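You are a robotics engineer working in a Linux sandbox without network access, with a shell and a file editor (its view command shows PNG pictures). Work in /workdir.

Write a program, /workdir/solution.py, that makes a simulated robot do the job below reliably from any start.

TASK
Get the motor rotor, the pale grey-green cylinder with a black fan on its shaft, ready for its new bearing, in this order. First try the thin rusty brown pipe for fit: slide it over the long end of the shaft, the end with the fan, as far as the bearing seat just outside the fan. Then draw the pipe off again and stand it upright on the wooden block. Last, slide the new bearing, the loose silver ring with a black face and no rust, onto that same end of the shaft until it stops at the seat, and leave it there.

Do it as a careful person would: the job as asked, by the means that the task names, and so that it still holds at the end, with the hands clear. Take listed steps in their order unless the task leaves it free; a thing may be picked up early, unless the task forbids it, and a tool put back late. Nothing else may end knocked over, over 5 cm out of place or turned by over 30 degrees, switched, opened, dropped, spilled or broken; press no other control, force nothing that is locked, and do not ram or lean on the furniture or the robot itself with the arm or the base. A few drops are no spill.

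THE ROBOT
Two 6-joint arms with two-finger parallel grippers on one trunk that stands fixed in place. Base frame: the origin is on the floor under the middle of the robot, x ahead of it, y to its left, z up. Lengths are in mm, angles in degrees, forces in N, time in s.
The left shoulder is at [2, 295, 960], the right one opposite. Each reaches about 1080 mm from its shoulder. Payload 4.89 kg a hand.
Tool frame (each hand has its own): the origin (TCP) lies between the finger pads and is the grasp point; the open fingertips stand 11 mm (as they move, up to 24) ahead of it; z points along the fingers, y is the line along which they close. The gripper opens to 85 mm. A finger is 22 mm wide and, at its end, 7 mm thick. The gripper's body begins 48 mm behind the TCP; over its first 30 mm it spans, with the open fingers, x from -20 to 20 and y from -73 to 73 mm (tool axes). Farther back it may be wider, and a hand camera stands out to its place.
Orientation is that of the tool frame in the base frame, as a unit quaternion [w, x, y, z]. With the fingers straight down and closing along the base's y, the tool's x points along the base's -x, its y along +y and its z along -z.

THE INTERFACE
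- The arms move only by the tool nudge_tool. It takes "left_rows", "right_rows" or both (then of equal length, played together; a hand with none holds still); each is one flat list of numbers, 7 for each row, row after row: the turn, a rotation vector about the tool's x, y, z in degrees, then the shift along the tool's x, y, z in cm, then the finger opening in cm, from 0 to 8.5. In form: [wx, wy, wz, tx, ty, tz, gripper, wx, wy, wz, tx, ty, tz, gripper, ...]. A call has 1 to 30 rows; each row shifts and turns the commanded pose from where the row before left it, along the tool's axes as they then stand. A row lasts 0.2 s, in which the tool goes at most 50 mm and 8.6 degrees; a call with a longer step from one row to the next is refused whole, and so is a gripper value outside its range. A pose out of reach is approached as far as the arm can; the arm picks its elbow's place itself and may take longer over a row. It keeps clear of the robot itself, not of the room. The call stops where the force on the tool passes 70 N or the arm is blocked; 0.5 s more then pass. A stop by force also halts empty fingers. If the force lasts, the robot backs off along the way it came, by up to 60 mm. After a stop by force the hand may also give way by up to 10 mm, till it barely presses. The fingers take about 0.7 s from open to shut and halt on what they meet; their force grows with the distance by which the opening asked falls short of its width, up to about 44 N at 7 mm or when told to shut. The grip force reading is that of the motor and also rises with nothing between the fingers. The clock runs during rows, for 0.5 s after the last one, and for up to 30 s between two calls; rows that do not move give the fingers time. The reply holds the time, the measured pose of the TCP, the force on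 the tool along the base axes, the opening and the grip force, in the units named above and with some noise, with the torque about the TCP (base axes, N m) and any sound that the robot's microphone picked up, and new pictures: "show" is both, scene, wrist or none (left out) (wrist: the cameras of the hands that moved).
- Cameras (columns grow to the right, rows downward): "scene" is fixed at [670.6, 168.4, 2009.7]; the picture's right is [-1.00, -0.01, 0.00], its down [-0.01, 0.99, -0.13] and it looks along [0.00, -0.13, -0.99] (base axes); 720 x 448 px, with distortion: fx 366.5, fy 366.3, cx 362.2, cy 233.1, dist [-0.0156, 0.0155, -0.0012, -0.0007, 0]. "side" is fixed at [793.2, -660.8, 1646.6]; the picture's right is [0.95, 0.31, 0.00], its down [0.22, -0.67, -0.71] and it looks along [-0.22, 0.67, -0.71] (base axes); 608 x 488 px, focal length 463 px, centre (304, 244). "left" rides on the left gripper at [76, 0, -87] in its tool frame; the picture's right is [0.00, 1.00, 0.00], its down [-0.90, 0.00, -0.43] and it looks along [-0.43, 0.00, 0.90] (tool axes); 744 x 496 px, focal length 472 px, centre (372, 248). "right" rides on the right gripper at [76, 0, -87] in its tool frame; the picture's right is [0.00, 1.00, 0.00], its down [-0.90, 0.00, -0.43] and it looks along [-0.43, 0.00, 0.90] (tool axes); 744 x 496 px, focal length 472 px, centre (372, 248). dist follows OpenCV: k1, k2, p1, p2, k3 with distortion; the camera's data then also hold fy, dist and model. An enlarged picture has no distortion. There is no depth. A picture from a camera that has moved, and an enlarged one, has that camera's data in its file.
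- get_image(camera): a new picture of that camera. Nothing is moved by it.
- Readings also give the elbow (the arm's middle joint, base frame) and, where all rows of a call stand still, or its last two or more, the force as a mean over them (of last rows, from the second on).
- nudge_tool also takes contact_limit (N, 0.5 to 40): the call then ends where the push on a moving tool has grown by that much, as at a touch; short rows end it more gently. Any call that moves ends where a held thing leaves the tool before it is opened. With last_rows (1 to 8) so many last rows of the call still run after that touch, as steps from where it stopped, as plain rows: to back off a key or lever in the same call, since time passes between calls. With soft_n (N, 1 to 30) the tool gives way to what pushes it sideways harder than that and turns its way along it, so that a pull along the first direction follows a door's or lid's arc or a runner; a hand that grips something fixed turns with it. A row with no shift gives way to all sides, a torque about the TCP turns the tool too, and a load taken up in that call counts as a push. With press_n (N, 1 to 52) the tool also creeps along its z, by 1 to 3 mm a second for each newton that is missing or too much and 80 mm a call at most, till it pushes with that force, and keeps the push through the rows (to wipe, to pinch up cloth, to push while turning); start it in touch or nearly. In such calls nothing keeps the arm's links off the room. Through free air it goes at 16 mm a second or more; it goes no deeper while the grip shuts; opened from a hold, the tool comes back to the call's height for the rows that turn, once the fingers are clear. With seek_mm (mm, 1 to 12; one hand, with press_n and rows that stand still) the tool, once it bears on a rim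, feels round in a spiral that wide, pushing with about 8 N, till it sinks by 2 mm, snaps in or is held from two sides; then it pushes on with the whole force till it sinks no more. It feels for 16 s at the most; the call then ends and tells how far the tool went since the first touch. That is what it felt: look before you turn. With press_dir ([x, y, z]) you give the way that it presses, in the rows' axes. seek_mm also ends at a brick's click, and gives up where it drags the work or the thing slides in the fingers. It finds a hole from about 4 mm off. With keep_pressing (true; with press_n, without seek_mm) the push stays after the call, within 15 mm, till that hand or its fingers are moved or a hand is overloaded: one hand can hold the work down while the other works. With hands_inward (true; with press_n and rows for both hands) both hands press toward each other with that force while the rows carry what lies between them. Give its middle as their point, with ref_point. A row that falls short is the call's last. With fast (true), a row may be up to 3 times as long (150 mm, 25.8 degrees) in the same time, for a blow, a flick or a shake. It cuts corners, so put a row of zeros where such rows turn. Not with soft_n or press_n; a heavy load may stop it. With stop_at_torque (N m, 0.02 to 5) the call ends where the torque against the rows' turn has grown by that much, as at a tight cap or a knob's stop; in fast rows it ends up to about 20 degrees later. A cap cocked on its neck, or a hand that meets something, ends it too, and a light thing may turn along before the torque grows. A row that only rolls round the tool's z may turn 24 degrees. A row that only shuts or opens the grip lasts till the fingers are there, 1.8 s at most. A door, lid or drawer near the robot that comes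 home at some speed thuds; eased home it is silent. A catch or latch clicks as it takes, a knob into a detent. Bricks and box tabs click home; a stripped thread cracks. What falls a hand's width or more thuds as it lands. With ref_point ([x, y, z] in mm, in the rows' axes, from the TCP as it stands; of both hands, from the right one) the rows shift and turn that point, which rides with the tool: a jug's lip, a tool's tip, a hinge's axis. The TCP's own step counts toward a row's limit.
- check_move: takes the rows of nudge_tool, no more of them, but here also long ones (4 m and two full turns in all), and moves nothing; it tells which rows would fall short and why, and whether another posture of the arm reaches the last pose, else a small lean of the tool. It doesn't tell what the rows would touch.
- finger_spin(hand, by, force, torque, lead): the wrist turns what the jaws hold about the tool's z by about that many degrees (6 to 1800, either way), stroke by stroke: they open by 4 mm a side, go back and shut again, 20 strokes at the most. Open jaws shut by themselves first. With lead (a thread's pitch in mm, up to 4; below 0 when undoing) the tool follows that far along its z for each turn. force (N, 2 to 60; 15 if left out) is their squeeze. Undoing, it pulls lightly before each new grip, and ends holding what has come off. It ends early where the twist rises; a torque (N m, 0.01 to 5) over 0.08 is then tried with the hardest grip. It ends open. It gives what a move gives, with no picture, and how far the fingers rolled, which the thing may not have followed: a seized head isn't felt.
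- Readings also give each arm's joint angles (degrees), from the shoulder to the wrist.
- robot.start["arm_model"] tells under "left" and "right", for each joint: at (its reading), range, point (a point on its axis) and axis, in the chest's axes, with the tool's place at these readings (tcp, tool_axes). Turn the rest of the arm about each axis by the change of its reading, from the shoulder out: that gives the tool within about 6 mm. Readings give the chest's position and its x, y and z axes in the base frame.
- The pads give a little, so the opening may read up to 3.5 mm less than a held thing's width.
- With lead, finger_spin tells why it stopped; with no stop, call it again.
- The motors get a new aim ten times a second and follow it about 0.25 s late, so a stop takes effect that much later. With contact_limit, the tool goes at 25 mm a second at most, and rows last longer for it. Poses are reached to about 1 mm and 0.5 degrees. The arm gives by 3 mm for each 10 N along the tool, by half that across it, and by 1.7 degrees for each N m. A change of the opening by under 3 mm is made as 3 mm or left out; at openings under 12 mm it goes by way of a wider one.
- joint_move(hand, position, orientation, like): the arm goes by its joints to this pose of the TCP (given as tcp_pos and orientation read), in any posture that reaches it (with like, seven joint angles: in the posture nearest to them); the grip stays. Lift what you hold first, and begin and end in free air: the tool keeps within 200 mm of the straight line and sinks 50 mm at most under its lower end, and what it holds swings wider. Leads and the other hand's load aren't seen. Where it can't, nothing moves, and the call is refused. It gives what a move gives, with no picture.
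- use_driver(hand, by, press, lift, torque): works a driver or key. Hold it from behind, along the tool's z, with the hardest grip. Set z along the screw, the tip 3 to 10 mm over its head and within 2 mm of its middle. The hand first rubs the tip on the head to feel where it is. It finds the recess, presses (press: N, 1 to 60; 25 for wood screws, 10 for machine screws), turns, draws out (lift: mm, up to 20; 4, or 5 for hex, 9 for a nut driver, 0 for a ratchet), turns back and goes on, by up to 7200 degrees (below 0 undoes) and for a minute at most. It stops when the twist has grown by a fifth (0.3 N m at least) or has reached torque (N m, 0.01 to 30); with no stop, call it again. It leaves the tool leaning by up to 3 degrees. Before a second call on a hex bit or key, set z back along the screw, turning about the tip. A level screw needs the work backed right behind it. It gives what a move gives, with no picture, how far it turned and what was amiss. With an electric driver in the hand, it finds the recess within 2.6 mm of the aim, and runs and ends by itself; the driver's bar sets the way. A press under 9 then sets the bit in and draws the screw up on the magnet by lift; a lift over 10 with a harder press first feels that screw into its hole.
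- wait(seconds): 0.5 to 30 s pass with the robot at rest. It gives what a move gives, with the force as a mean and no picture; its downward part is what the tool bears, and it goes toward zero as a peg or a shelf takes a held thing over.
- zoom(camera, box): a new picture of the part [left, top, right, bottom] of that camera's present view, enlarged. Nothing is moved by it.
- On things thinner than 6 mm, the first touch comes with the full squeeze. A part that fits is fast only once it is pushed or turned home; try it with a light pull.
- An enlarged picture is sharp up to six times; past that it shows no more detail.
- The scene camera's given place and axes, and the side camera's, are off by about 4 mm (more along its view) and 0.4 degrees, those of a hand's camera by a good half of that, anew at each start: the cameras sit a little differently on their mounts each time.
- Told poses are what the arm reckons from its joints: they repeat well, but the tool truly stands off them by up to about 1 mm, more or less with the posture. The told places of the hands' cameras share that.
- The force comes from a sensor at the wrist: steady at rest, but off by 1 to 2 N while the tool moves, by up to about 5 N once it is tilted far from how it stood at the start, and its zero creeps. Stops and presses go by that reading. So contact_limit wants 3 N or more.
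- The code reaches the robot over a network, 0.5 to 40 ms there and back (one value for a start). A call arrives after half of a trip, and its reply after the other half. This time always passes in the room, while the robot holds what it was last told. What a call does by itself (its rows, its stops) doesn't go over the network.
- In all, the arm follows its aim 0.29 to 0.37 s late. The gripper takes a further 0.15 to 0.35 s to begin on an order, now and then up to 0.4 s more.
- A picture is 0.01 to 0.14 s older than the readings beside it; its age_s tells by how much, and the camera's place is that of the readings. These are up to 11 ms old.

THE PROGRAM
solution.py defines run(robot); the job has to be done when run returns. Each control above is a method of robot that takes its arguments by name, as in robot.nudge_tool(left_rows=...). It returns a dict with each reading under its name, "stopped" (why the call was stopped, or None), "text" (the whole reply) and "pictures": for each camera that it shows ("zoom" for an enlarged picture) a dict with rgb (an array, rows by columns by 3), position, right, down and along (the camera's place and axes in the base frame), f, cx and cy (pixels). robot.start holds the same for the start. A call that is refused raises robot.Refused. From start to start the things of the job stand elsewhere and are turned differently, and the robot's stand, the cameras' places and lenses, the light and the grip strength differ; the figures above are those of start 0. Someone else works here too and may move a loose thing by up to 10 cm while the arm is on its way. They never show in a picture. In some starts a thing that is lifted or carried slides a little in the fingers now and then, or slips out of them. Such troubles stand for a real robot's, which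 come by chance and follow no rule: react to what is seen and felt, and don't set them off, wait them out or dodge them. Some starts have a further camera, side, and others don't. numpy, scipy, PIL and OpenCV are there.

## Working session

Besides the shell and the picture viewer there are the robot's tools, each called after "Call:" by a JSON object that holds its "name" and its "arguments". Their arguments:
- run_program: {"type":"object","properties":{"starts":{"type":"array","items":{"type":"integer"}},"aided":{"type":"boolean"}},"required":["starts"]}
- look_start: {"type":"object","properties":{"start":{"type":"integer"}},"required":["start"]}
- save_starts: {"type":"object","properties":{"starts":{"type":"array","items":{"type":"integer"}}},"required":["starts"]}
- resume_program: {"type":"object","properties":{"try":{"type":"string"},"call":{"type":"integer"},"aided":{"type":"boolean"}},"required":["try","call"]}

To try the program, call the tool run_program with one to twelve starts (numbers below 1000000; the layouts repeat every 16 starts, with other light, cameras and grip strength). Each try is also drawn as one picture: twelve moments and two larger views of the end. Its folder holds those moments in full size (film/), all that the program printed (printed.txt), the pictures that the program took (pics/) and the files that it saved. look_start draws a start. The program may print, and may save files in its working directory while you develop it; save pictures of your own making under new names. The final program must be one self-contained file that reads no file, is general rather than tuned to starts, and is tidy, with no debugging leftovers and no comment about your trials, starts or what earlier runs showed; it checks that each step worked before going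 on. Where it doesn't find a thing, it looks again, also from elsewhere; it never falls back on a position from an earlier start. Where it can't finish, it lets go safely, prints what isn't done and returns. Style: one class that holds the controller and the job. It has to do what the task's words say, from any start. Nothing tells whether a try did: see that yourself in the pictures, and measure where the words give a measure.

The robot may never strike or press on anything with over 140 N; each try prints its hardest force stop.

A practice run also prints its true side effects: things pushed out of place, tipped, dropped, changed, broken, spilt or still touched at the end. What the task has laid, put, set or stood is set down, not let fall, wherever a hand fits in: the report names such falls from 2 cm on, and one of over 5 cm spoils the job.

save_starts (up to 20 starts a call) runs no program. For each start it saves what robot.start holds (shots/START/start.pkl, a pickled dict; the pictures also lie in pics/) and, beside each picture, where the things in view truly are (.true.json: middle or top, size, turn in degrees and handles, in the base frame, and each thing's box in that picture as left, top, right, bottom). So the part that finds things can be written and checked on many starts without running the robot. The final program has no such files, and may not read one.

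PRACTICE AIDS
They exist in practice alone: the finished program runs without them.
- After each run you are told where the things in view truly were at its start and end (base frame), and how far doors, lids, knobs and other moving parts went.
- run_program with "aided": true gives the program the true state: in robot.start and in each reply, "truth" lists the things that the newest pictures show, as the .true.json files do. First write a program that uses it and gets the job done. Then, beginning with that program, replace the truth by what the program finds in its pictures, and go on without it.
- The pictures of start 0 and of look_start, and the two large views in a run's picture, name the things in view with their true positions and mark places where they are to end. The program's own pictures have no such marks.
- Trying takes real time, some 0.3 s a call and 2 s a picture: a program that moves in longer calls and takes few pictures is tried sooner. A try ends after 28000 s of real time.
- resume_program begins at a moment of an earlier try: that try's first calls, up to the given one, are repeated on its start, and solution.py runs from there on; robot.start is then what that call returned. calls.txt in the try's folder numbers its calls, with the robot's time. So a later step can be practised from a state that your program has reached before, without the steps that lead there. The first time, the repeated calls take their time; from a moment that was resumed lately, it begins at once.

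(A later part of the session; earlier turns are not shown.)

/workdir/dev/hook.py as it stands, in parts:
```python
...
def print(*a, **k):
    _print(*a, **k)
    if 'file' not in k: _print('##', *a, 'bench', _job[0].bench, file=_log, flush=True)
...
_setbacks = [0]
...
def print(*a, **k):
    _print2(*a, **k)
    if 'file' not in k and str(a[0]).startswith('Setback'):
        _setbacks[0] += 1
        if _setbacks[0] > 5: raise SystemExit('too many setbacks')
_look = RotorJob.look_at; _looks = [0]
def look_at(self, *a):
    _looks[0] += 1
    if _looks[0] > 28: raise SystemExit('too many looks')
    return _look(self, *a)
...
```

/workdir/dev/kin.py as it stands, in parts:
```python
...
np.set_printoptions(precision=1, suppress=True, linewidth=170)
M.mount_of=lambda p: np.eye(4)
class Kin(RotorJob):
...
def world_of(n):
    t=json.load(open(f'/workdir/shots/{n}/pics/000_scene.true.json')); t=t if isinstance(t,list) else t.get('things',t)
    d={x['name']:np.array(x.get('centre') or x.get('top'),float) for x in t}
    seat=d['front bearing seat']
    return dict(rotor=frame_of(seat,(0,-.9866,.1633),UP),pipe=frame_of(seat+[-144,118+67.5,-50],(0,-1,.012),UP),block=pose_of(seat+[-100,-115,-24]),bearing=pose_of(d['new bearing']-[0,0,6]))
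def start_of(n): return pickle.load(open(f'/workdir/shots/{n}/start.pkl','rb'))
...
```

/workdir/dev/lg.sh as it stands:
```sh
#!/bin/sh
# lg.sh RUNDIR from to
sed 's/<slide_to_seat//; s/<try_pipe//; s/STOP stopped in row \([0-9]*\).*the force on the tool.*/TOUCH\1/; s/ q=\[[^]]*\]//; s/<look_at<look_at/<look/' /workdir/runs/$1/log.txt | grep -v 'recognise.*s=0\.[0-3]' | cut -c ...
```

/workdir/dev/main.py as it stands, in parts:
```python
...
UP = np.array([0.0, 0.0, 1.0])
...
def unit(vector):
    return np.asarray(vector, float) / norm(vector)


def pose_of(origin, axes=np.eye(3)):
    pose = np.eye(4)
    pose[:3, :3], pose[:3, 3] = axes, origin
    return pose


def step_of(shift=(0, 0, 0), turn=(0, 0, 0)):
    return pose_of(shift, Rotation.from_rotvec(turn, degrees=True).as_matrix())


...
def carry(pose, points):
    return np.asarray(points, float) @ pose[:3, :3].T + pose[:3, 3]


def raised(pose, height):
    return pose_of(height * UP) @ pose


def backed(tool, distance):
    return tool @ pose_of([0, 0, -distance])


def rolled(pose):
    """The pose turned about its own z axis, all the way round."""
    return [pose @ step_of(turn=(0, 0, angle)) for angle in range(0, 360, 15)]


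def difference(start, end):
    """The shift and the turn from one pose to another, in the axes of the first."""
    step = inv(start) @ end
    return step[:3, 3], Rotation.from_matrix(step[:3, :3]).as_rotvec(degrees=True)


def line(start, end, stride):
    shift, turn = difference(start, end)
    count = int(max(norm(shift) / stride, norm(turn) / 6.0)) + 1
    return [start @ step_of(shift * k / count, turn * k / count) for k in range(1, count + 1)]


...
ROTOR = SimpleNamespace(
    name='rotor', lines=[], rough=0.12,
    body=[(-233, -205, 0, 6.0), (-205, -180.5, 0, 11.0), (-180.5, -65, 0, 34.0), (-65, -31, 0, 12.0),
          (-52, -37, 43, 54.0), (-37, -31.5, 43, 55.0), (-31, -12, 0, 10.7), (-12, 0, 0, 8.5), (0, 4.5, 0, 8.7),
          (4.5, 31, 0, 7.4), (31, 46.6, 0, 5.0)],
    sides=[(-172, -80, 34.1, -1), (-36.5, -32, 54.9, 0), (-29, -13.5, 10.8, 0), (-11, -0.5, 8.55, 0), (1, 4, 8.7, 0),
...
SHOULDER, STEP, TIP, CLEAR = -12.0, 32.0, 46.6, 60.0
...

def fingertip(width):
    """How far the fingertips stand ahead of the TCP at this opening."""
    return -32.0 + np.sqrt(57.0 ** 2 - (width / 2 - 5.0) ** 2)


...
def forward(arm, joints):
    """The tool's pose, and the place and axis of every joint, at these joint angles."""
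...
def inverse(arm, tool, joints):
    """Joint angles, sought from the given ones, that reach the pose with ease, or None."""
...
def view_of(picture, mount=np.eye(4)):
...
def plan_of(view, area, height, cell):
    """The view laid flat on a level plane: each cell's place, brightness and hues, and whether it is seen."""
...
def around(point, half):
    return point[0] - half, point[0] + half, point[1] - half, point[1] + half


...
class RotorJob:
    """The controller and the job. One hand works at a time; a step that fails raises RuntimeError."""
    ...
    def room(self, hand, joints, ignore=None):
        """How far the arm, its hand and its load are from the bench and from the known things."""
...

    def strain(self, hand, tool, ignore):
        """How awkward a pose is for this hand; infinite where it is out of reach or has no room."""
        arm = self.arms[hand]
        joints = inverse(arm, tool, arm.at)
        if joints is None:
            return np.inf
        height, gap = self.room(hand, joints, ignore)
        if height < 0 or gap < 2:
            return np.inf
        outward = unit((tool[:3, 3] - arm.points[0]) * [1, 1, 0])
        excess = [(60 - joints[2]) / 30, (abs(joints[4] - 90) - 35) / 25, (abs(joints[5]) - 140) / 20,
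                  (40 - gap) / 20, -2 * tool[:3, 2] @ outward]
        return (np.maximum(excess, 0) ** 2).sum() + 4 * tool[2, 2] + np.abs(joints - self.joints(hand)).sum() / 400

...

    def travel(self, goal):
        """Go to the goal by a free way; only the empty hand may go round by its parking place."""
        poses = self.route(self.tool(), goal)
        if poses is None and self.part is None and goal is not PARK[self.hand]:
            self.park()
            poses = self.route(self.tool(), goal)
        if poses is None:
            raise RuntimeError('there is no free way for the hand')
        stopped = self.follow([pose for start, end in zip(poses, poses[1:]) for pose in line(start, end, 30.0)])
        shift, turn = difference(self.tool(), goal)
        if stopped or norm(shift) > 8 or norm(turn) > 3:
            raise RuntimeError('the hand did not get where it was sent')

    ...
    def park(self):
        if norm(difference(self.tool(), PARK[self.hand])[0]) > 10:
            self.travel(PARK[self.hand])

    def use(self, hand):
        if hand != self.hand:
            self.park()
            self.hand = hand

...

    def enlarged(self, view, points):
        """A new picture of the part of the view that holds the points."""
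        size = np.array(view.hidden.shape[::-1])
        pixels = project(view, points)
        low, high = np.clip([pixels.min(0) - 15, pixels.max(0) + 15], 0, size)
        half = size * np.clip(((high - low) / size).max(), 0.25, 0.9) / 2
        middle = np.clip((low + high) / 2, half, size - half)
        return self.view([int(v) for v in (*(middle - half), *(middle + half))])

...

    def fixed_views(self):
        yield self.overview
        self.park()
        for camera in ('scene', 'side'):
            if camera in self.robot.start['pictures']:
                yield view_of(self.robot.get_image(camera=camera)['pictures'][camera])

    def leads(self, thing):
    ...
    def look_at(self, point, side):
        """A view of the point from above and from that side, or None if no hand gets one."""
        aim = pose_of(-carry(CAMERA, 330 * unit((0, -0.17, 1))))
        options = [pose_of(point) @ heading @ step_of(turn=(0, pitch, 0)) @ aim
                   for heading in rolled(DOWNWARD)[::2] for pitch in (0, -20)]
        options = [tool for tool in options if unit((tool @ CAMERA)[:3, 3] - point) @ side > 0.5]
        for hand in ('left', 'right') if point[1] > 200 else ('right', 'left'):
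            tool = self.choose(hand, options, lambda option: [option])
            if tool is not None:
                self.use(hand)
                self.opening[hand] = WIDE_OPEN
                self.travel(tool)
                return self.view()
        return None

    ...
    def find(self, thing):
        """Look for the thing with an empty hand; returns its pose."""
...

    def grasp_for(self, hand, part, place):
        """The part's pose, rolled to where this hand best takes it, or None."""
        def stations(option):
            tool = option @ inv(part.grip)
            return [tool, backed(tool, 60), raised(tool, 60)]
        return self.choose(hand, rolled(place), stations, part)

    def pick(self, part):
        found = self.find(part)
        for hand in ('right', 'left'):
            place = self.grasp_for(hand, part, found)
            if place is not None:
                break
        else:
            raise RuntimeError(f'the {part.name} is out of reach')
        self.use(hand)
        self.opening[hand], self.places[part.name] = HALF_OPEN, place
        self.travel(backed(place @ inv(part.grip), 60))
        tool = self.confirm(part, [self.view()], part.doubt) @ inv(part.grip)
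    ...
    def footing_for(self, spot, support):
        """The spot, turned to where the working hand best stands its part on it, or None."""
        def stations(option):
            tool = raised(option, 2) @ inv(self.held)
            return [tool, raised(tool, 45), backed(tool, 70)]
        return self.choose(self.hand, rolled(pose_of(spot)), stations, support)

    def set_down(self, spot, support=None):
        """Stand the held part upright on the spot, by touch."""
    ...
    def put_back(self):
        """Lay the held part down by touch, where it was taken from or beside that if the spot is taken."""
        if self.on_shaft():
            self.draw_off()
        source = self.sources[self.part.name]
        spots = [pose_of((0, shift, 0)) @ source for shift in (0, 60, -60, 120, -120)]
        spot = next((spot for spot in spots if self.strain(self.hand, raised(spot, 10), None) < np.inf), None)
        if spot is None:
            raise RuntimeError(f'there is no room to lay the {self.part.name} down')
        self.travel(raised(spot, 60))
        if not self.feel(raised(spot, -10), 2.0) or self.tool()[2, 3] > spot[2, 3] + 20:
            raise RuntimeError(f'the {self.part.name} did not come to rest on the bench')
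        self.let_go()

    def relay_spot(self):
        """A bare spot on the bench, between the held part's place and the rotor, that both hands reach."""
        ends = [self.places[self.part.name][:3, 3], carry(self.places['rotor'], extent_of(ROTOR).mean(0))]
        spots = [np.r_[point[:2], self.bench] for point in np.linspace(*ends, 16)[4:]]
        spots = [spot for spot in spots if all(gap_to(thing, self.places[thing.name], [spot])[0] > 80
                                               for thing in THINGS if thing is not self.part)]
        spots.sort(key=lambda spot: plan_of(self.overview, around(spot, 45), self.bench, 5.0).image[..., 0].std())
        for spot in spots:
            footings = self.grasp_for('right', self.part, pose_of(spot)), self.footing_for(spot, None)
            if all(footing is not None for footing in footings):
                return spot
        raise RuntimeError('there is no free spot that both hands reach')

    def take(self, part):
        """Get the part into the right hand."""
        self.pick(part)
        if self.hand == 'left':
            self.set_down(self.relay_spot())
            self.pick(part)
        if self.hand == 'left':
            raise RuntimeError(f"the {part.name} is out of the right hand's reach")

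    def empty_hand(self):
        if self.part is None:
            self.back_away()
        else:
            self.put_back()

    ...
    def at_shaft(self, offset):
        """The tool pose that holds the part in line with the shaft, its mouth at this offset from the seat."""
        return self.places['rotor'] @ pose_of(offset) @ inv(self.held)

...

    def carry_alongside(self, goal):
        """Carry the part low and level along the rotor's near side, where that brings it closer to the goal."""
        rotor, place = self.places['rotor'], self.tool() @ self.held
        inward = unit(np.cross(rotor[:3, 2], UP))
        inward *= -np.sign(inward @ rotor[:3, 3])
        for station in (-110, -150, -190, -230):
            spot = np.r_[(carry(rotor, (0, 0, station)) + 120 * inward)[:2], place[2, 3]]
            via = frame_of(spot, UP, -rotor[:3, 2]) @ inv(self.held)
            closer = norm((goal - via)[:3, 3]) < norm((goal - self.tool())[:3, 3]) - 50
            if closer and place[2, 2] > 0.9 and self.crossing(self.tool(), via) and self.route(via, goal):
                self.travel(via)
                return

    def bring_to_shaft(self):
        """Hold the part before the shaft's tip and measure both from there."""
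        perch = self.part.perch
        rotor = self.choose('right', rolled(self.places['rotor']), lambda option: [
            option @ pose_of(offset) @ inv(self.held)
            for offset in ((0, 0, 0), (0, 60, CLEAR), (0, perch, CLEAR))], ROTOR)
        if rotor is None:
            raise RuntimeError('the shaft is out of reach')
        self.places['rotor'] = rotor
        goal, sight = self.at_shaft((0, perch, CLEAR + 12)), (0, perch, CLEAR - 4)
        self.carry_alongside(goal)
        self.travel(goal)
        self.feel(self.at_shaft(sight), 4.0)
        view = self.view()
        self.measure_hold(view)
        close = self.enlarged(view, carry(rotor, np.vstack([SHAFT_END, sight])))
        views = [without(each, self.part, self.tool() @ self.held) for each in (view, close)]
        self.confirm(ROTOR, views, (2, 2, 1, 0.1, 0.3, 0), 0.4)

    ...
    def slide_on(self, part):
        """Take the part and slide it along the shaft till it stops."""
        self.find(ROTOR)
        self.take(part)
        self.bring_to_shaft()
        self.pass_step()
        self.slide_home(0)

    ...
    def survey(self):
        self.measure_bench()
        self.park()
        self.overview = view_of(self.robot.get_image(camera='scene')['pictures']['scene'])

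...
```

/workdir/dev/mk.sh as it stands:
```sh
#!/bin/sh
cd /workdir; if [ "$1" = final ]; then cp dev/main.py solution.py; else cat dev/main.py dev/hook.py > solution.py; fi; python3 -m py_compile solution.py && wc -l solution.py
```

```bash
cd /workdir/dev; python3 - <<'EOF'
s=open('main.py').read()
def rep(a,b,n=1):
    global s
    assert s.count(a)==n,(a,s.count(a)); s=s.replace(a,b)
def between(a,b,new):
    global s
    i=s.index(a); j=s.index(b,i); s=s[:i]+new+s[j:]
rep("norm(turn) / 6.0)) + 1","norm(turn) / 8.0)) + 1")
between("    def strain(self","    def travel(self",'''    def strain(self, hand, tool, ignore=None, near=None):
        """How awkward a pose is for this hand; infinite where it is out of reach or has no room."""
        arm = self.arms[hand]
        joints = inverse(arm, tool, arm.at)
        if joints is None:
            return np.inf
        height, gap = self.room(hand, joints, ignore)
        if height < 0 or gap < 2:
            return np.inf
        outward = unit((tool[:3, 3] - arm.points[0]) * [1, 1, 0])
        excess = [(60 - joints[2]) / 30, (abs(joints[4] - 90) - 35) / 25, (abs(joints[5]) - 140) / 20,
                  (40 - gap) / 20, -2 * tool[:3, 2] @ outward]
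        swing = np.abs(joints - (self.joints(hand) if near is None else near)).sum()
        return (np.maximum(excess, 0) ** 2).sum() + 4 * tool[2, 2] + swing / 400

    def choose(self, hand, options, stations, ignore=None, near=None):
        """The option whose stations, a list of tool poses, suit the hand best, or None."""
        costs = [max(self.strain(hand, tool, ignore, near) for tool in stations(option)) for option in options]
        return options[np.argmin(costs)] if min(costs, default=np.inf) < np.inf else None

    def crossing(self, start, end, lean):
        """A straight path that turns the tool as the joints would, or None where it lacks reach or room.

        Midway the tool leans outward by so much more, which lengthens the arm's reach.
        """
        arm = self.arms[self.hand]
        first, last = inverse(arm, start, self.joints(self.hand)), inverse(arm, end, arm.at)
        if first is None or last is None:
            return None
        hinge = unit(np.cross((start + end)[:3, 3] / 2 - arm.points[0], UP))

        def pose_at(t):
            turned = step_of(turn=hinge * lean * np.sin(np.pi * t)) @ forward(arm, first + t * (last - first))[0]
            return pose_of((start + t * (end - start))[:3, 3], turned[:3, :3])

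        swing = sum(norm(difference(pose_at(t), pose_at(t + 0.2))[1]) for t in np.linspace(0, 0.8, 5))
        count = int(max(norm((end - start)[:3, 3]) / 25, swing / 6.5)) + 1
        path, joints = [pose_at(t) for t in np.linspace(0, 1, count + 1)], first
        for pose in path:
            joints = inverse(arm, pose, joints)
            if joints is None or min(np.subtract(self.room(self.hand, joints), (35, 15))) < 0:
                return None
        return path

    def route(self, start, goal):
        """Poses that lead up, across as low as there is room, and down to the goal, or None."""
        for level in min(start[2, 3], goal[2, 3]) + np.arange(0, 350, 25):
            ends = [raised(pose, max(level - pose[2, 3], 0)) for pose in (start, goal)]
            path = self.crossing(*ends, 0) or self.crossing(*ends, 30)
            if path:
                return [start, *path, goal]
        return None

''')
rep('''    def fixed_views(self):
        yield self.overview
        self.park()
        for camera in ('scene', 'side'):
            if camera in self.robot.start['pictures']:
                yield view_of(self.robot.get_image(camera=camera)['pictures'][camera])
''','''    def fixed_view(self, camera):
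        return view_of(self.robot.get_image(camera=camera)['pictures'][camera])

    def fixed_views(self):
        yield self.overview
        self.park()
        yield from (self.fixed_view(camera) for camera in ('scene', 'side') if camera in self.robot.start['pictures'])
''')
rep("        self.overview = view_of(self.robot.get_image(camera='scene')['pictures']['scene'])","        self.overview = self.fixed_view('scene')")
between("    def grasp_for(self","        self.use(hand)\n        self.opening[hand], self.places",'''    def grasp_for(self, hand, part, place):
        """The part's pose, rolled to where this hand best takes it on its way to the shaft, or None."""
        def stations(option):
            tool = option @ inv(part.grip)
            return [tool, backed(tool, 60), raised(tool, 60)]
        arm = self.arms[hand]
        at_work = inverse(arm, self.places['rotor'] @ inv(part.grip), arm.at) if hand == 'right' else None
        return self.choose(hand, rolled(place), stations, part, at_work)

    def pick(self, part, hands):
        """Take the part from its known place with the first of the hands that can."""
        for hand in hands:
            place = self.grasp_for(hand, part, self.places[part.name])
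            if place is not None:
                break
        else:
            raise RuntimeError(f'the {part.name} is out of reach')
''')
rep("self.strain(self.hand, raised(spot, 10), None) < np.inf","self.strain(self.hand, raised(spot, 10)) < np.inf")
between("    def relay_spot(self):","    def empty_hand",'''    def relay_spot(self):
        """A bare spot on the bench, along the rotor's near side, that both hands reach."""
        rotor, view = self.places['rotor'], self.fixed_view('scene')
        across = unit(np.cross(rotor[:3, 2], UP))
        beside = pose_of(-120 * np.sign(across @ rotor[:3, 3]) * across) @ rotor
        spots = [np.r_[carry(beside, (0, 0, station))[:2], self.bench] for station in range(-130, -400, -40)]
        spots.sort(key=lambda spot: plan_of(view, around(spot, 35), self.bench, 5.0).image[..., 0].std() > 0.2)
        for spot in spots:
            footings = self.grasp_for('right', self.part, pose_of(spot)), self.footing_for(spot, None)
            if all(footing is not None for footing in footings):
                return spot
        raise RuntimeError('there is no free spot that both hands reach')

    def take(self, part):
        """Get the part from its known place into the right hand."""
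        self.pick(part, hands_for(self.places[part.name][:3, 3]))
        if self.hand == 'left':
            self.set_down(self.relay_spot())
            self.pick(part, ['right'])

''')
rep("        for hand in ('left', 'right') if point[1] > 200 else ('right', 'left'):","        for hand in hands_for(point):")
rep('''def fingertip(width):''','''def hands_for(point):
    return ['left', 'right'] if point[1] > 170 else ['right', 'left']


def fingertip(width):''')
between("    def carry_alongside","    def bring_to_shaft","")
rep('''        goal, sight = self.at_shaft((0, perch, CLEAR + 12)), (0, perch, CLEAR - 4)
        self.carry_alongside(goal)
        self.travel(goal)
''','''        self.travel(self.at_shaft((0, perch, CLEAR + 12)))
''')
rep("        perch = self.part.perch\n","        perch = self.part.perch\n        sight = (0, perch, CLEAR - 4)\n")
rep('''        self.find(ROTOR)
        self.take(part)''','''        self.find(ROTOR)
        self.find(part)
        self.take(part)''')
open('main.py','w').write(s)
k=open('kin.py').read()
k=k.replace("    def enlarged(s","    def fixed_view(s,c): return s.overview\n    def enlarged(s").replace("def relay_spot","def relay_spot")
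k=k.replace("M.mount_of=","_plan=M.plan_of\nM.plan_of=lambda *a: NS(image=np.zeros((2,2,3)))\nM.mount_of=")
open('kin.py','w').write(k)
EOF
time (OMP_NUM_THREADS=1 python3 kin.py 0 1 2 3 4 5 6 7 > /tmp/a.txt 2>&1 & OMP_NUM_THREADS=1 python3 kin.py 8 9 10 11 12 13 14 15 > /tmp/b.txt 2>&1; wait); cat /tmp/a.txt /tmp/b.txt
cat > t17.py <<'EOF'
from kin import *
from kin import _plan
out=[]
for n in range(0,56,2):
    v=view_of(start_of(n)['pictures']['scene']); w=world_of(n); s=w['rotor'][:3,3]
    out.append([_plan(v,around(s+d,35),860,5.0).image[...,0].std() for d in ([-120,250,0],[-120,330,0],[-120,400,0],[-120,130,0],[190,40,0])])
np.set_printoptions(precision=2); print(np.percentile(out,[0,10,50,90,100],axis=0))
EOF
OMP_NUM_THREADS=1 python3 t17.py
```

```text
0 ok t=125 pr n=72 high=47 top=130 from=[696.   0.] | bl n=30 high=0 top=45 from=[799. 443.] | br n=32 high=21 top=137 from=[720. -57.] []
1 ok t=125 pr n=72 high=47 top=130 from=[646.   0.] | bl n=31 high=0 top=45 from=[896. 423.] | br n=33 high=21 top=137 from=[670. -57.] []
2 ok t=124 pr n=71 high=47 top=130 from=[646.   0.] | bl n=32 high=0 top=45 from=[754. 488.] | br n=33 high=21 top=137 from=[670. -57.] []
3 ok t=127 pr n=72 high=47 top=130 from=[696.   0.] | bl n=26 high=0 top=45 from=[926. 313.] | br n=33 high=21 top=137 from=[720. -57.] []
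4 ok t=122 pr n=56 high=27 top=130 from=[696. -49.] | bl n=24 high=0 top=45 from=[671. 242.] | br n=33 high=21 top=137 from=[ 720. -107.] []
5 ok t=123 pr n=57 high=29 top=130 from=[746.  50.] | bl n=28 high=0 top=45 from=[785. 459.] | br n=32 high=21 top=137 from=[770.  -7.] []
6 ok t=122 pr n=56 high=27 top=130 from=[696. -49.] | bl n=23 high=0 top=45 from=[735. 225.] | br n=32 high=21 top=137 from=[ 720. -107.] []
7 ok t=123 pr n=72 high=47 top=130 from=[646.   0.] | bl n=22 high=0 top=45 from=[664. 268.] | br n=32 high=21 top=137 from=[670. -57.] []
8 ok t=124 pr n=57 high=27 top=130 from=[746. -49.] | bl n=33 high=0 top=45 from=[784. 487.] | br n=32 high=20 top=137 from=[ 770. -107.] []
9 ok t=124 pr n=72 high=47 top=130 from=[696.   0.] | bl n=24 high=0 top=45 from=[698. 314.] | br n=33 high=21 top=137 from=[720. -57.] []
10 ok t=124 pr n=72 high=47 top=130 from=[696.  50.] | bl n=24 high=0 top=45 from=[702. 365.] | br n=33 high=22 top=137 from=[720.  -7.] []
11 ok t=124 pr n=71 high=47 top=130 from=[696.   0.] | bl n=25 high=0 top=45 from=[866. 291.] | br n=32 high=21 top=137 from=[720. -57.] []
12 ok t=123 pr n=56 high=27 top=130 from=[696. -49.] | bl n=27 high=0 top=45 from=[830. 326.] | br n=33 high=21 top=137 from=[ 720. -107.] []
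13 ok t=124 pr n=72 high=47 top=130 from=[696.   0.] | bl n=29 high=0 top=45 from=[784. 430.] | br n=33 high=21 top=137 from=[720. -57.] []
14 ok t=126 pr n=71 high=47 top=130 from=[696.   0.] | bl n=30 high=0 top=45 from=[942. 399.] | br n=32 high=21 top=137 from=[720. -57.] []
15 ok t=126 pr n=72 high=47 top=130 from=[696.   0.] | bl n=25 high=0 top=45 from=[896. 281.] | br n=33 high=21 top=137 from=[720. -57.] []
[[0.04 0.05 0.03 0.13 0.  ]
 [0.05 0.05 0.03 0.14 0.  ]
 [0.05 0.06 0.03 0.17 0.32]
 [0.06 0.06 0.03 0.19 0.95]
 [0.06 0.06 0.04 0.22 1.12]]
real	0m45.592s
user	1m25.911s
sys	0m0.164s
```

```bash
cd /workdir/dev; sed -i 's/\.image\[\.\.\., 0\]\.std() > 0\.2)/.image[..., 0].std() > 0.1)/' main.py; sed -i 's/_setbacks\[0\] > 5/_setbacks[0] > 7/; s/_looks\[0\] > 28/_looks[0] > 34/' hook.py; cat >> hook.py <<'EOF'
_empty = RotorJob.empty_hand
def empty_hand(self):
    _pickle.dump({k: v for k, v in vars(self).items() if k not in ('robot', 'reading')} | dict(start={k: v for k, v in self.robot.start.items()}, clock=self.reading['clock']), open(f'state{_setbacks[0]}.pkl', 'wb'))
    return _empty(self)
RotorJob.empty_hand = empty_hand
EOF
./mk.sh
```

```text
1107 solution.py
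```

Call:
{"name": "run_program", "arguments": {"starts": [9,10,11,12,13,14,15,16]}}

```text
start 9: the program ran to its end; ended at 318 s after 150 calls; force stops 0; side effects: none; picture: runs/015_start9/film.png
truly, at the start (base frame, mm): steel drift pipe middle [696.0, -67.0, 873.0], turned 0.0 degrees; front bearing seat top [840.0, -185.0, 922.0], turned -90.0 degrees; hardwood block top [740.0, -300.0, 898.0], turned -90.0 degrees; new bearing middle [698.0, 314.0, 866.0], turned -1.0 degrees
truly, at the end (base frame, mm): steel drift pipe middle [731.0, -300.0, 965.0], turned 114.0 degrees; front bearing seat top [840.0, -185.0, 922.0], turned -90.0 degrees; hardwood block top [740.0, -300.0, 898.0], turned -90.0 degrees; new bearing middle [840.0, -192.0, 922.0], turned -108.0 degrees
truly, parts that move: upper puller jaw turns from -6 (shut) to 28 (open) degrees: 21 at the start, 21 to 21 on the way, 21 at the end; front puller jaw turns from -6 (shut) to 28 (open) degrees: -0.3 at the start, -0.3 to -0.3 on the way, -0.3 at the end; new bearing inner race turns from 0 (shut) to 360 (open) degrees: 0 at the start, -0.2 to 0.7 on the way, 0.7 at the end; puller screw turns from -14400 (shut) to 480 (open) degrees: -0 at the start, -0 to -0 on the way, -0 at the end; puller spindle slides from -60 (shut) to 2 (open) mm: 0 at the start, 0 to 0 on the way, 0 at the end
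Done: surveying the bench.
Done: trying the pipe on the shaft.
Done: standing the pipe on the block.
Setback: the bearing has left the fingers.
Done: sliding the bearing to its seat.
Done: seeing that the pipe still stands.

start 10: the program ran to its end; ended at 268 s after 129 calls; force stops 0; side effects: none; picture: runs/015_start10/film.png
truly, at the start (base frame, mm): steel drift pipe middle [696.0, -17.0, 873.0], turned 0.0 degrees; front bearing seat top [840.0, -135.0, 922.0], turned -90.0 degrees; hardwood block top [740.0, -250.0, 898.0], turned -90.0 degrees; new bearing middle [702.0, 365.0, 866.0], turned -58.0 degrees; new bearing inner race middle [702.0, 365.0, 866.0], turned to 0.0 degrees (shut 0.0, open 360.0)
truly, at the end (base frame, mm): steel drift pipe middle [732.0, -251.0, 965.0], turned 113.0 degrees; front bearing seat top [840.0, -135.0, 922.0], turned -90.0 degrees; hardwood block top [740.0, -250.0, 898.0], turned -90.0 degrees; new bearing middle [840.0, -141.0, 923.0], turned -172.0 degrees
truly, parts that move: new bearing inner race turns from 0 (shut) to 360 (open) degrees: 0 at the start, -8.2 to 0 on the way, -8.2 at the end; upper puller jaw turns from -6 (shut) to 28 (open) degrees: 21 at the start, 21 to 21 on the way, 21 at the end; front puller jaw turns from -6 (shut) to 28 (open) degrees: -0.3 at the start, -0.3 to -0.3 on the way, -0.3 at the end; ratchet lever turns from -25 (shut) to 25 (open) degrees: -25 at the start, -25 to -25 on the way, -25 at the end
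Done: surveying the bench.
Done: trying the pipe on the shaft.
Done: standing the pipe on the block.
Done: sliding the bearing to its seat.
Done: seeing that the pipe still stands.

start 11: the program ran to its end; ended at 266 s after 128 calls; force stops 0; side effects: none; picture: runs/015_start11/film.png
truly, at the start (base frame, mm): steel drift pipe middle [696.0, -67.0, 873.0], turned 0.0 degrees; front bearing seat top [840.0, -185.0, 922.0], turned -90.0 degrees; hardwood block top [740.0, -300.0, 898.0], turned -90.0 degrees; new bearing middle [866.0, 291.0, 866.0], turned 74.0 degrees; hardwood block middle [740.0, -300.0, 879.0], turned -90.0 degrees
truly, at the end (base frame, mm): steel drift pipe middle [731.0, -299.0, 965.0], turned 114.0 degrees; front bearing seat top [840.0, -185.0, 922.0], turned -90.0 degrees; hardwood block top [740.0, -300.0, 898.0], turned -90.0 degrees; new bearing middle [840.0, -191.0, 923.0], turned 0.0 degrees
truly, parts that move: upper puller jaw turns from -6 (shut) to 28 (open) degrees: 21 at the start, 21 to 21 on the way, 21 at the end; front puller jaw turns from -6 (shut) to 28 (open) degrees: -0.3 at the start, -0.3 to -0.3 on the way, -0.3 at the end; new bearing inner race turns from 0 (shut) to 360 (open) degrees: 0 at the start, 0 to 0 on the way, -0 at the end; puller screw turns from -14400 (shut) to 480 (open) degrees: -0 at the start, -0 to -0 on the way, -0 at the end; puller spindle slides from -60 (shut) to 2 (open) mm: 0 at the start, 0 to 0 on the way, 0 at the end; shaft seal box lid turns from 0 (shut) to 150 (open) degrees: -0 at the start, -0 to -0 on the way, -0 at the end; repair kit box lid turns from 0 (shut) to 150 (open) degrees: -0 at the start, -0 to -0 on the way, -0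 at the end; bearing box lid turns from 0 (shut) to 150 (open) degrees: -0 at the start, -0 to -0 on the way, -0 at the end
Done: surveying the bench.
Done: trying the pipe on the shaft.
Done: standing the pipe on the block.
Done: sliding the bearing to its seat.
Done: seeing that the pipe still stands.

start 12: the program ran to its end; ended at 493 s after 229 calls; force stops 0; side effects: none; picture: runs/015_start12/film.png
truly, at the start (base frame, mm): steel drift pipe middle [696.0, -117.0, 873.0], turned 0.0 degrees; front bearing seat top [840.0, -235.0, 922.0], turned -90.0 degrees; hardwood block top [740.0, -350.0, 898.0], turned -90.0 degrees; new bearing middle [830.0, 326.0, 866.0], turned -57.0 degrees; hardwood block middle [740.0, -350.0, 879.0], turned -90.0 degrees
truly, at the end (base frame, mm): steel drift pipe middle [732.0, -351.0, 965.0], turned -13.0 degrees; front bearing seat top [840.0, -234.0, 922.0], turned -90.0 degrees; hardwood block top [740.0, -350.0, 898.0], turned -90.0 degrees; new bearing middle [840.0, -240.0, 923.0], turned -160.0 degrees
truly, parts that move: upper puller jaw turns from -6 (shut) to 28 (open) degrees: 21 at the start, 21 to 21 on the way, 21 at the end; front puller jaw turns from -6 (shut) to 28 (open) degrees: -0.3 at the start, -0.3 to -0.3 on the way, -0.3 at the end; puller spindle slides from -60 (shut) to 2 (open) mm: 0 at the start, 0 to 0 on the way, 0 at the end; puller screw turns from -14400 (shut) to 480 (open) degrees: -0 at the start, -0 to -0 on the way, -0 at the end; new bearing inner race turns from 0 (shut) to 360 (open) degrees: 0 at the start, -0.1 to 0.3 on the way, 0.1 at the end; shaft seal box lid turns from 0 (shut) to 150 (open) degrees: -0 at the start, -0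 to -0 on the way, -0 at the end; repair kit box lid turns from 0 (shut) to 150 (open) degrees: -0 at the start, -0 to -0 on the way, -0 at the end; bearing box lid turns from 0 (shut) to 150 (open) degrees: -0 at the start, -0 to -0 on the way, -0 at the end
Done: surveying the bench.
Setback: the pipe has left the fingers.
Setback: the pipe has left the fingers.
Done: trying the pipe on the shaft.
Done: standing the pipe on the block.
Setback: the bearing has left the fingers.
Setback: the fingers missed the bearing.
Setback: the bearing found no footing where it should.
Setback: the bearing has left the fingers.
Done: sliding the bearing to its seat.
Done: seeing that the pipe still stands.

start 13: the program ran to its end; ended at 305 s after 142 calls; force stops 0; side effects: none; picture: runs/015_start13/film.png
truly, at the start (base frame, mm): steel drift pipe middle [696.0, -67.0, 873.0], turned 0.0 degrees; front bearing seat top [840.0, -185.0, 922.0], turned -90.0 degrees; hardwood block top [740.0, -300.0, 898.0], turned -90.0 degrees; new bearing middle [784.0, 430.0, 866.0], turned -27.0 degrees
truly, at the end (base frame, mm): steel drift pipe middle [731.0, -301.0, 965.0], turned 114.0 degrees; front bearing seat top [840.0, -185.0, 922.0], turned -90.0 degrees; hardwood block top [740.0, -300.0, 898.0], turned -90.0 degrees; new bearing middle [840.0, -191.0, 923.0], turned -169.0 degrees
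truly, parts that move: upper puller jaw turns from -6 (shut) to 28 (open) degrees: 21 at the start, 21 to 21 on the way, 21 at the end; front puller jaw turns from -6 (shut) to 28 (open) degrees: -0.3 at the start, -0.3 to -0.3 on the way, -0.3 at the end; puller screw turns from -14400 (shut) to 480 (open) degrees: -0 at the start, -0 to -0 on the way, -0 at the end; new bearing inner race turns from 0 (shut) to 360 (open) degrees: 0 at the start, -5.2 to 0 on the way, -5.2 at the end; shaft seal box lid turns from 0 (shut) to 150 (open) degrees: -0 at the start, -0 to -0 on the way, -0 at the end; repair kit box lid turns from 0 (shut) to 150 (open) degrees: -0 at the start, -0 to -0 on the way, -0 at the end; bearing box lid turns from 0 (shut) to 150 (open) degrees: -0 at the start, -0 to -0 on the way, -0 at the end; puller spindle slides from -60 (shut) to 2 (open) mm: 0 at the start, 0 to 0 on the way, 0 at the end
Done: surveying the bench.
Done: trying the pipe on the shaft.
Done: standing the pipe on the block.
Setback: the bearing is not seen where it should be.
Done: sliding the bearing to its seat.
Done: seeing that the pipe still stands.

start 14: the program crashed; ended at 266 s after 121 calls; force stops 0; side effects: none; picture: runs/015_start14/film.png
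truly, at the start (base frame, mm): steel drift pipe middle [696.0, -67.0, 873.0], turned 0.0 degrees; front bearing seat top [840.0, -185.0, 922.0], turned -90.0 degrees; hardwood block top [740.0, -300.0, 898.0], turned -90.0 degrees; new bearing middle [942.0, 399.0, 866.0], turned 159.0 degrees; hardwood block middle [740.0, -300.0, 879.0], turned -90.0 degrees; motor rotor middle [840.0, -95.0, 907.0], turned -90.0 degrees
truly, at the end (base frame, mm): steel drift pipe middle [787.0, -147.0, 873.0], turned -176.0 degrees; front bearing seat top [840.0, -185.0, 922.0], turned -90.0 degrees; hardwood block top [740.0, -300.0, 898.0], turned -90.0 degrees; new bearing middle [942.0, 399.0, 866.0], turned 159.0 degrees; hardwood block middle [740.0, -300.0, 879.0], turned -90.0 degrees; motor rotor middle [840.0, -95.0, 907.0], turned -90.0 degrees; pump seal plate middle [1028.0, -145.0, 894.0], turned -105.0 degrees; earth lug middle [1062.0, -73.0, 866.0], turned -75.0 degrees; upper puller jaw middle [1143.0, -192.0, 936.0], turned to 21.0 degrees (shut -6.0, open 28.0); chrome cap nut middle [1057.0, -58.0, 868.0], turned -80.0 degrees; flange nut middle [1051.0, -46.0, 863.0], turned -90.0 degrees; front puller jaw middle [1117.0, -194.0, 873.0], turned to -0.3 degrees (shut -6.0, open 28.0); long brass screw middle [1053.0, -36.0, 863.0], turned -166.0 degrees; puller screw middle [1143.0, -292.0, 897.0], turned to -0.0 degrees (shut -14400.0, open 480.0); bearing puller middle [1143.0, -246.0, 903.0], turned -90.0 degrees
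truly, parts that move: upper puller jaw turns from -6 (shut) to 28 (open) degrees: 21 at the start, 21 to 21 on the way, 21 at the end; front puller jaw turns from -6 (shut) to 28 (open) degrees: -0.3 at the start, -0.3 to -0.3 on the way, -0.3 at the end; puller screw turns from -14400 (shut) to 480 (open) degrees: -0 at the start, -0 to -0 on the way, -0 at the end; puller spindle slides from -60 (shut) to 2 (open) mm: 0 at the start, 0 to 0 on the way, 0 at the end
Done: surveying the bench.
Setback: the pipe has left the fingers.
Setback: the pipe is out of reach.
Setback: the pipe is out of reach.
Setback: the pipe is out of reach.
Setback: the pipe is out of reach.
Setback: the pipe is out of reach.
Setback: the pipe is out of reach.
Setback: the pipe is out of reach.
too many setbacks

start 15: the program ran to its end; ended at 272 s after 127 calls; force stops 0; side effects: none; picture: runs/015_start15/film.png
truly, at the start (base frame, mm): steel drift pipe middle [696.0, -67.0, 873.0], turned 0.0 degrees; front bearing seat top [840.0, -185.0, 922.0], turned -90.0 degrees; hardwood block top [740.0, -300.0, 898.0], turned -90.0 degrees; new bearing middle [896.0, 281.0, 866.0], turned -46.0 degrees
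truly, at the end (base frame, mm): steel drift pipe middle [731.0, -302.0, 965.0], turned 114.0 degrees; front bearing seat top [840.0, -185.0, 922.0], turned -90.0 degrees; hardwood block top [740.0, -300.0, 898.0], turned -90.0 degrees; new bearing middle [840.0, -191.0, 923.0], turned -164.0 degrees
truly, parts that move: upper puller jaw turns from -6 (shut) to 28 (open) degrees: 21 at the start, 21 to 21 on the way, 21 at the end; front puller jaw turns from -6 (shut) to 28 (open) degrees: -0.3 at the start, -0.3 to -0.3 on the way, -0.3 at the end; new bearing inner race turns from 0 (shut) to 360 (open) degrees: 0 at the start, 0 to 0 on the way, 0 at the end; puller screw turns from -14400 (shut) to 480 (open) degrees: -0 at the start, -0 to -0 on the way, -0 at the end; shaft seal box lid turns from 0 (shut) to 150 (open) degrees: -0 at the start, -0 to -0 on the way, -0 at the end; repair kit box lid turns from 0 (shut) to 150 (open) degrees: -0 at the start, -0 to -0 on the way, -0 at the end; bearing box lid turns from 0 (shut) to 150 (open) degrees: -0 at the start, -0 to -0 on the way, -0 at the end
Done: surveying the bench.
Done: trying the pipe on the shaft.
Done: standing the pipe on the block.
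Done: sliding the bearing to its seat.
Done: seeing that the pipe still stands.

start 16: the program ran to its end; ended at 277 s after 133 calls; force stops 0; side effects: none; picture: runs/015_start16/film.png
truly, at the start (base frame, mm): steel drift pipe middle [696.0, -67.0, 873.0], turned 0.0 degrees; front bearing seat top [840.0, -185.0, 922.0], turned -90.0 degrees; hardwood block top [740.0, -300.0, 898.0], turned -90.0 degrees; new bearing middle [799.0, 443.0, 866.0], turned -59.0 degrees
truly, at the end (base frame, mm): steel drift pipe middle [730.0, -301.0, 965.0], turned 114.0 degrees; front bearing seat top [840.0, -185.0, 922.0], turned -90.0 degrees; hardwood block top [740.0, -300.0, 898.0], turned -90.0 degrees; new bearing middle [840.0, -191.0, 923.0], turned -179.0 degrees
truly, parts that move: upper puller jaw turns from -6 (shut) to 28 (open) degrees: 21 at the start, 21 to 21 on the way, 21 at the end; front puller jaw turns from -6 (shut) to 28 (open) degrees: -0.3 at the start, -0.3 to -0.3 on the way, -0.3 at the end; puller screw turns from -14400 (shut) to 480 (open) degrees: -0 at the start, -0 to -0 on the way, -0 at the end; puller spindle slides from -60 (shut) to 2 (open) mm: 0 at the start, 0 to 0 on the way, 0 at the end; new bearing inner race turns from 0 (shut) to 360 (open) degrees: 0 at the start, -3.6 to 0.3 on the way, -3.6 at the end; shaft seal box lid turns from 0 (shut) to 150 (open) degrees: -0 at the start, -0 to -0 on the way, -0 at the end; repair kit box lid turns from 0 (shut) to 150 (open) degrees: -0 at the start, -0 to -0 on the way, -0 at the end; bearing box lid turns from 0 (shut) to 150 (open) degrees: -0 at the start, -0 to -0 on the way, -0 at the end
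Done: surveying the bench.
Done: trying the pipe on the shaft.
Done: standing the pipe on the block.
Done: sliding the bearing to its seat.
Done: seeing that the pipe still stands.
```

```bash
cd /workdir; dev/lg.sh 015_start14 1 75 | grep -v "rotor recognise\|block recognise" | tail -n 42
```

```text
  10.8 r travel<measure_bench<survey n=10 at [539.1, -140.0, 1239.4] F=[0.4, -0.6, 0.2] w=85.2 
  18.6 r travel<park<survey n=17 at [421.4, -480.9, 1241.9] F=[0.0, 0.3, -0.8] w=85.2 
## Done: surveying the bench. bench 858.75
  like block [[742.0, -310.0]]
  23.4 r travel<look n=17 at [730.2, -318.0, 1107.4] F=[0.7, -0.6, -0.6] w=85.2 
  like block [[738.0, -302.0]]
  like rotor [[842.0, -198.0], [506.0, 166.0], [838.0, -110.0]]
  29.8 r travel<look n=8 at [784.3, -221.1, 1123.7] F=[0.2, 0.4, 0.9] w=85.2 
  like rotor [[851.0, -173.0], [839.0, -101.0]]
  like pipe [[738.0, -258.0], [695.0, -65.0], [735.0, -318.0]]
  43.6 r travel<look n=6 at [762.6, -270.0, 1102.5] F=[0.0, -0.1, -0.3] w=85.2 
  like pipe [[692.0, -102.0], [737.0, -290.0]]
  50.2 r travel<look n=12 at [684.2, -45.8, 1102.9] F=[0.7, -0.3, -0.3] w=85.2 
  like pipe [[695.0, -63.0], [810.0, -96.0]]
  fit025 pipe recognise<find<slide_on s=0.71 at [ 704.  -134.2  869.8] z [-0.099, 0.995, 0.01] moved [-3.04 -0.94 -3.86  0.09  0.71]
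  fit026 pipe recognise<find<slide_on s=0.80 at [690.7   0.6 870.5] z [0.095, -0.995, 0.011] moved [ 1.55 -0.3   3.44  0.03  0.43]
  fit027 pipe recognise<find<slide_on s=0.46 at [ 816.1 -162.4  870.2] z [-0.118, 0.993, 0.011] moved [-0.51 -0.55  0.68  0.03  1.78]
  fit028 pipe recognise<find<slide_on s=0.41 at [801.5 -27.9 869.8] z [0.102, -0.995, 0.011] moved [-2.24 -0.89 -0.99  0.03  0.83]
  fit029 pipe recognise<find<slide_on s=0.69 at [ 704.  -134.2  869.8] z [-0.1, 0.995, 0.01] moved [-0.   -0.01  0.03  0.01  0.02]
  fit030 pipe recognise<find<slide_on s=0.83 at [690.6   0.5 870.8] z [0.095, -0.995, 0.012] moved [-0.15  0.35  0.08 -0.01  0.04]
  58.3 r travel<pick<take n=10 at [700.7, -103.8, 941.0] F=[1.0, 0.1, 1.2] w=60.4 
  fit031 pipe confirm<pick<take s=0.78 at [690.5  -0.5 872.2] z [0.092, -0.996, 0.012] moved [-0.16  1.36  0.94 -0.04 -0.18]
  60.7 r move<pick<take n=1 at [699.0, -97.2, 935.2] F=[0.6, 0.1, 0.5] w=60.4 
  63.8 r feel<pick<take n=12 at [697.5, -75.8, 896.7] F=[1.2, -0.1, 1.2] w=60.4 
  66.8 r feel<just_off_bench<pick n=18 at [697.6, -75.9, 882.1] F=[0.7, 0.3, 1.8] w=60.4 TOUCH12
  67.6 r move<pick<take n=1 at [696.6, -75.4, 888.1] F=[1.1, 0.0, 0.8] w=60.4 
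  69.0 r set_fingers<pick<take n=1 at [696.6, -75.3, 888.1] F=[1.2, 0.3, 1.5] w=24.0 
  70.3 r move<pick<take n=3 at [696.6, -75.2, 933.5] F=[1.3, 0.6, -1.5] w=24.0 
  fit032 pipe measure_hold<pick<take s=0.77 at [690.7   0.3 916.4] z [0.091, -0.996, 0.014] moved [ 0.37  1.35 -0.39  0.08  0.31]
  fit033 pipe measure_hold<pick<take s=0.76 at [690.7   0.2 917. ] z [0.09, -0.996, 0.01] moved [ 0.44  1.97 -0.3   0.31  0.27]
  75.6 r travel<bring_to_shaft<slide_on n=17 at [772.6, -208.9, 1007.5] F=[0.0, 0.8, 0.8] w=0.0 STOP stopped in row 10 (right hand): the held thing left the tool
## Setback: the pipe has left the fingers. bench 858.75
  79.0 r feel<back_away<empty_hand n=14 at [766.0, -239.3, 1070.2] F=[0.3, 1.3, -0.3] w=0.0 
  82.0 r travel<look n=7 at [740.5, -315.1, 1110.5] F=[0.9, 0.8, 0.0] w=85.2 
  like block [[740.0, -300.0]]
  87.9 r travel<look n=8 at [794.7, -208.5, 1123.0] F=[0.3, 0.6, 1.0] w=85.2 
  like rotor [[849.0, -173.0], [837.0, -101.0]]
 101.1 r travel<look n=8 at [729.3, -313.2, 1205.8] F=[0.8, 1.3, 1.3] w=85.2 
  like pipe [[792.0, -91.0], [784.0, -151.0]]
  fit058 pipe recognise<find<slide_on s=0.52 at [ 796.4 -213.3  869.8] z [-0.097, 0.995, 0.009] moved [-1.15 -0.98  3.73  0.18 -4.43]
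  fit059 pipe recognise<find<slide_on s=0.67 at [783.2 -79.2 871.1] z [0.086, -0.996, 0.011] moved [11.47  0.34 -3.15  0.05 -5.06]
  fit060 pipe recognise<find<slide_on s=0.44 at [ 762.7 -136.6  984.4] z [-0.026, -0.998, 0.06] moved [-9.12 -0.64  1.63  0.48 -4.51]
```

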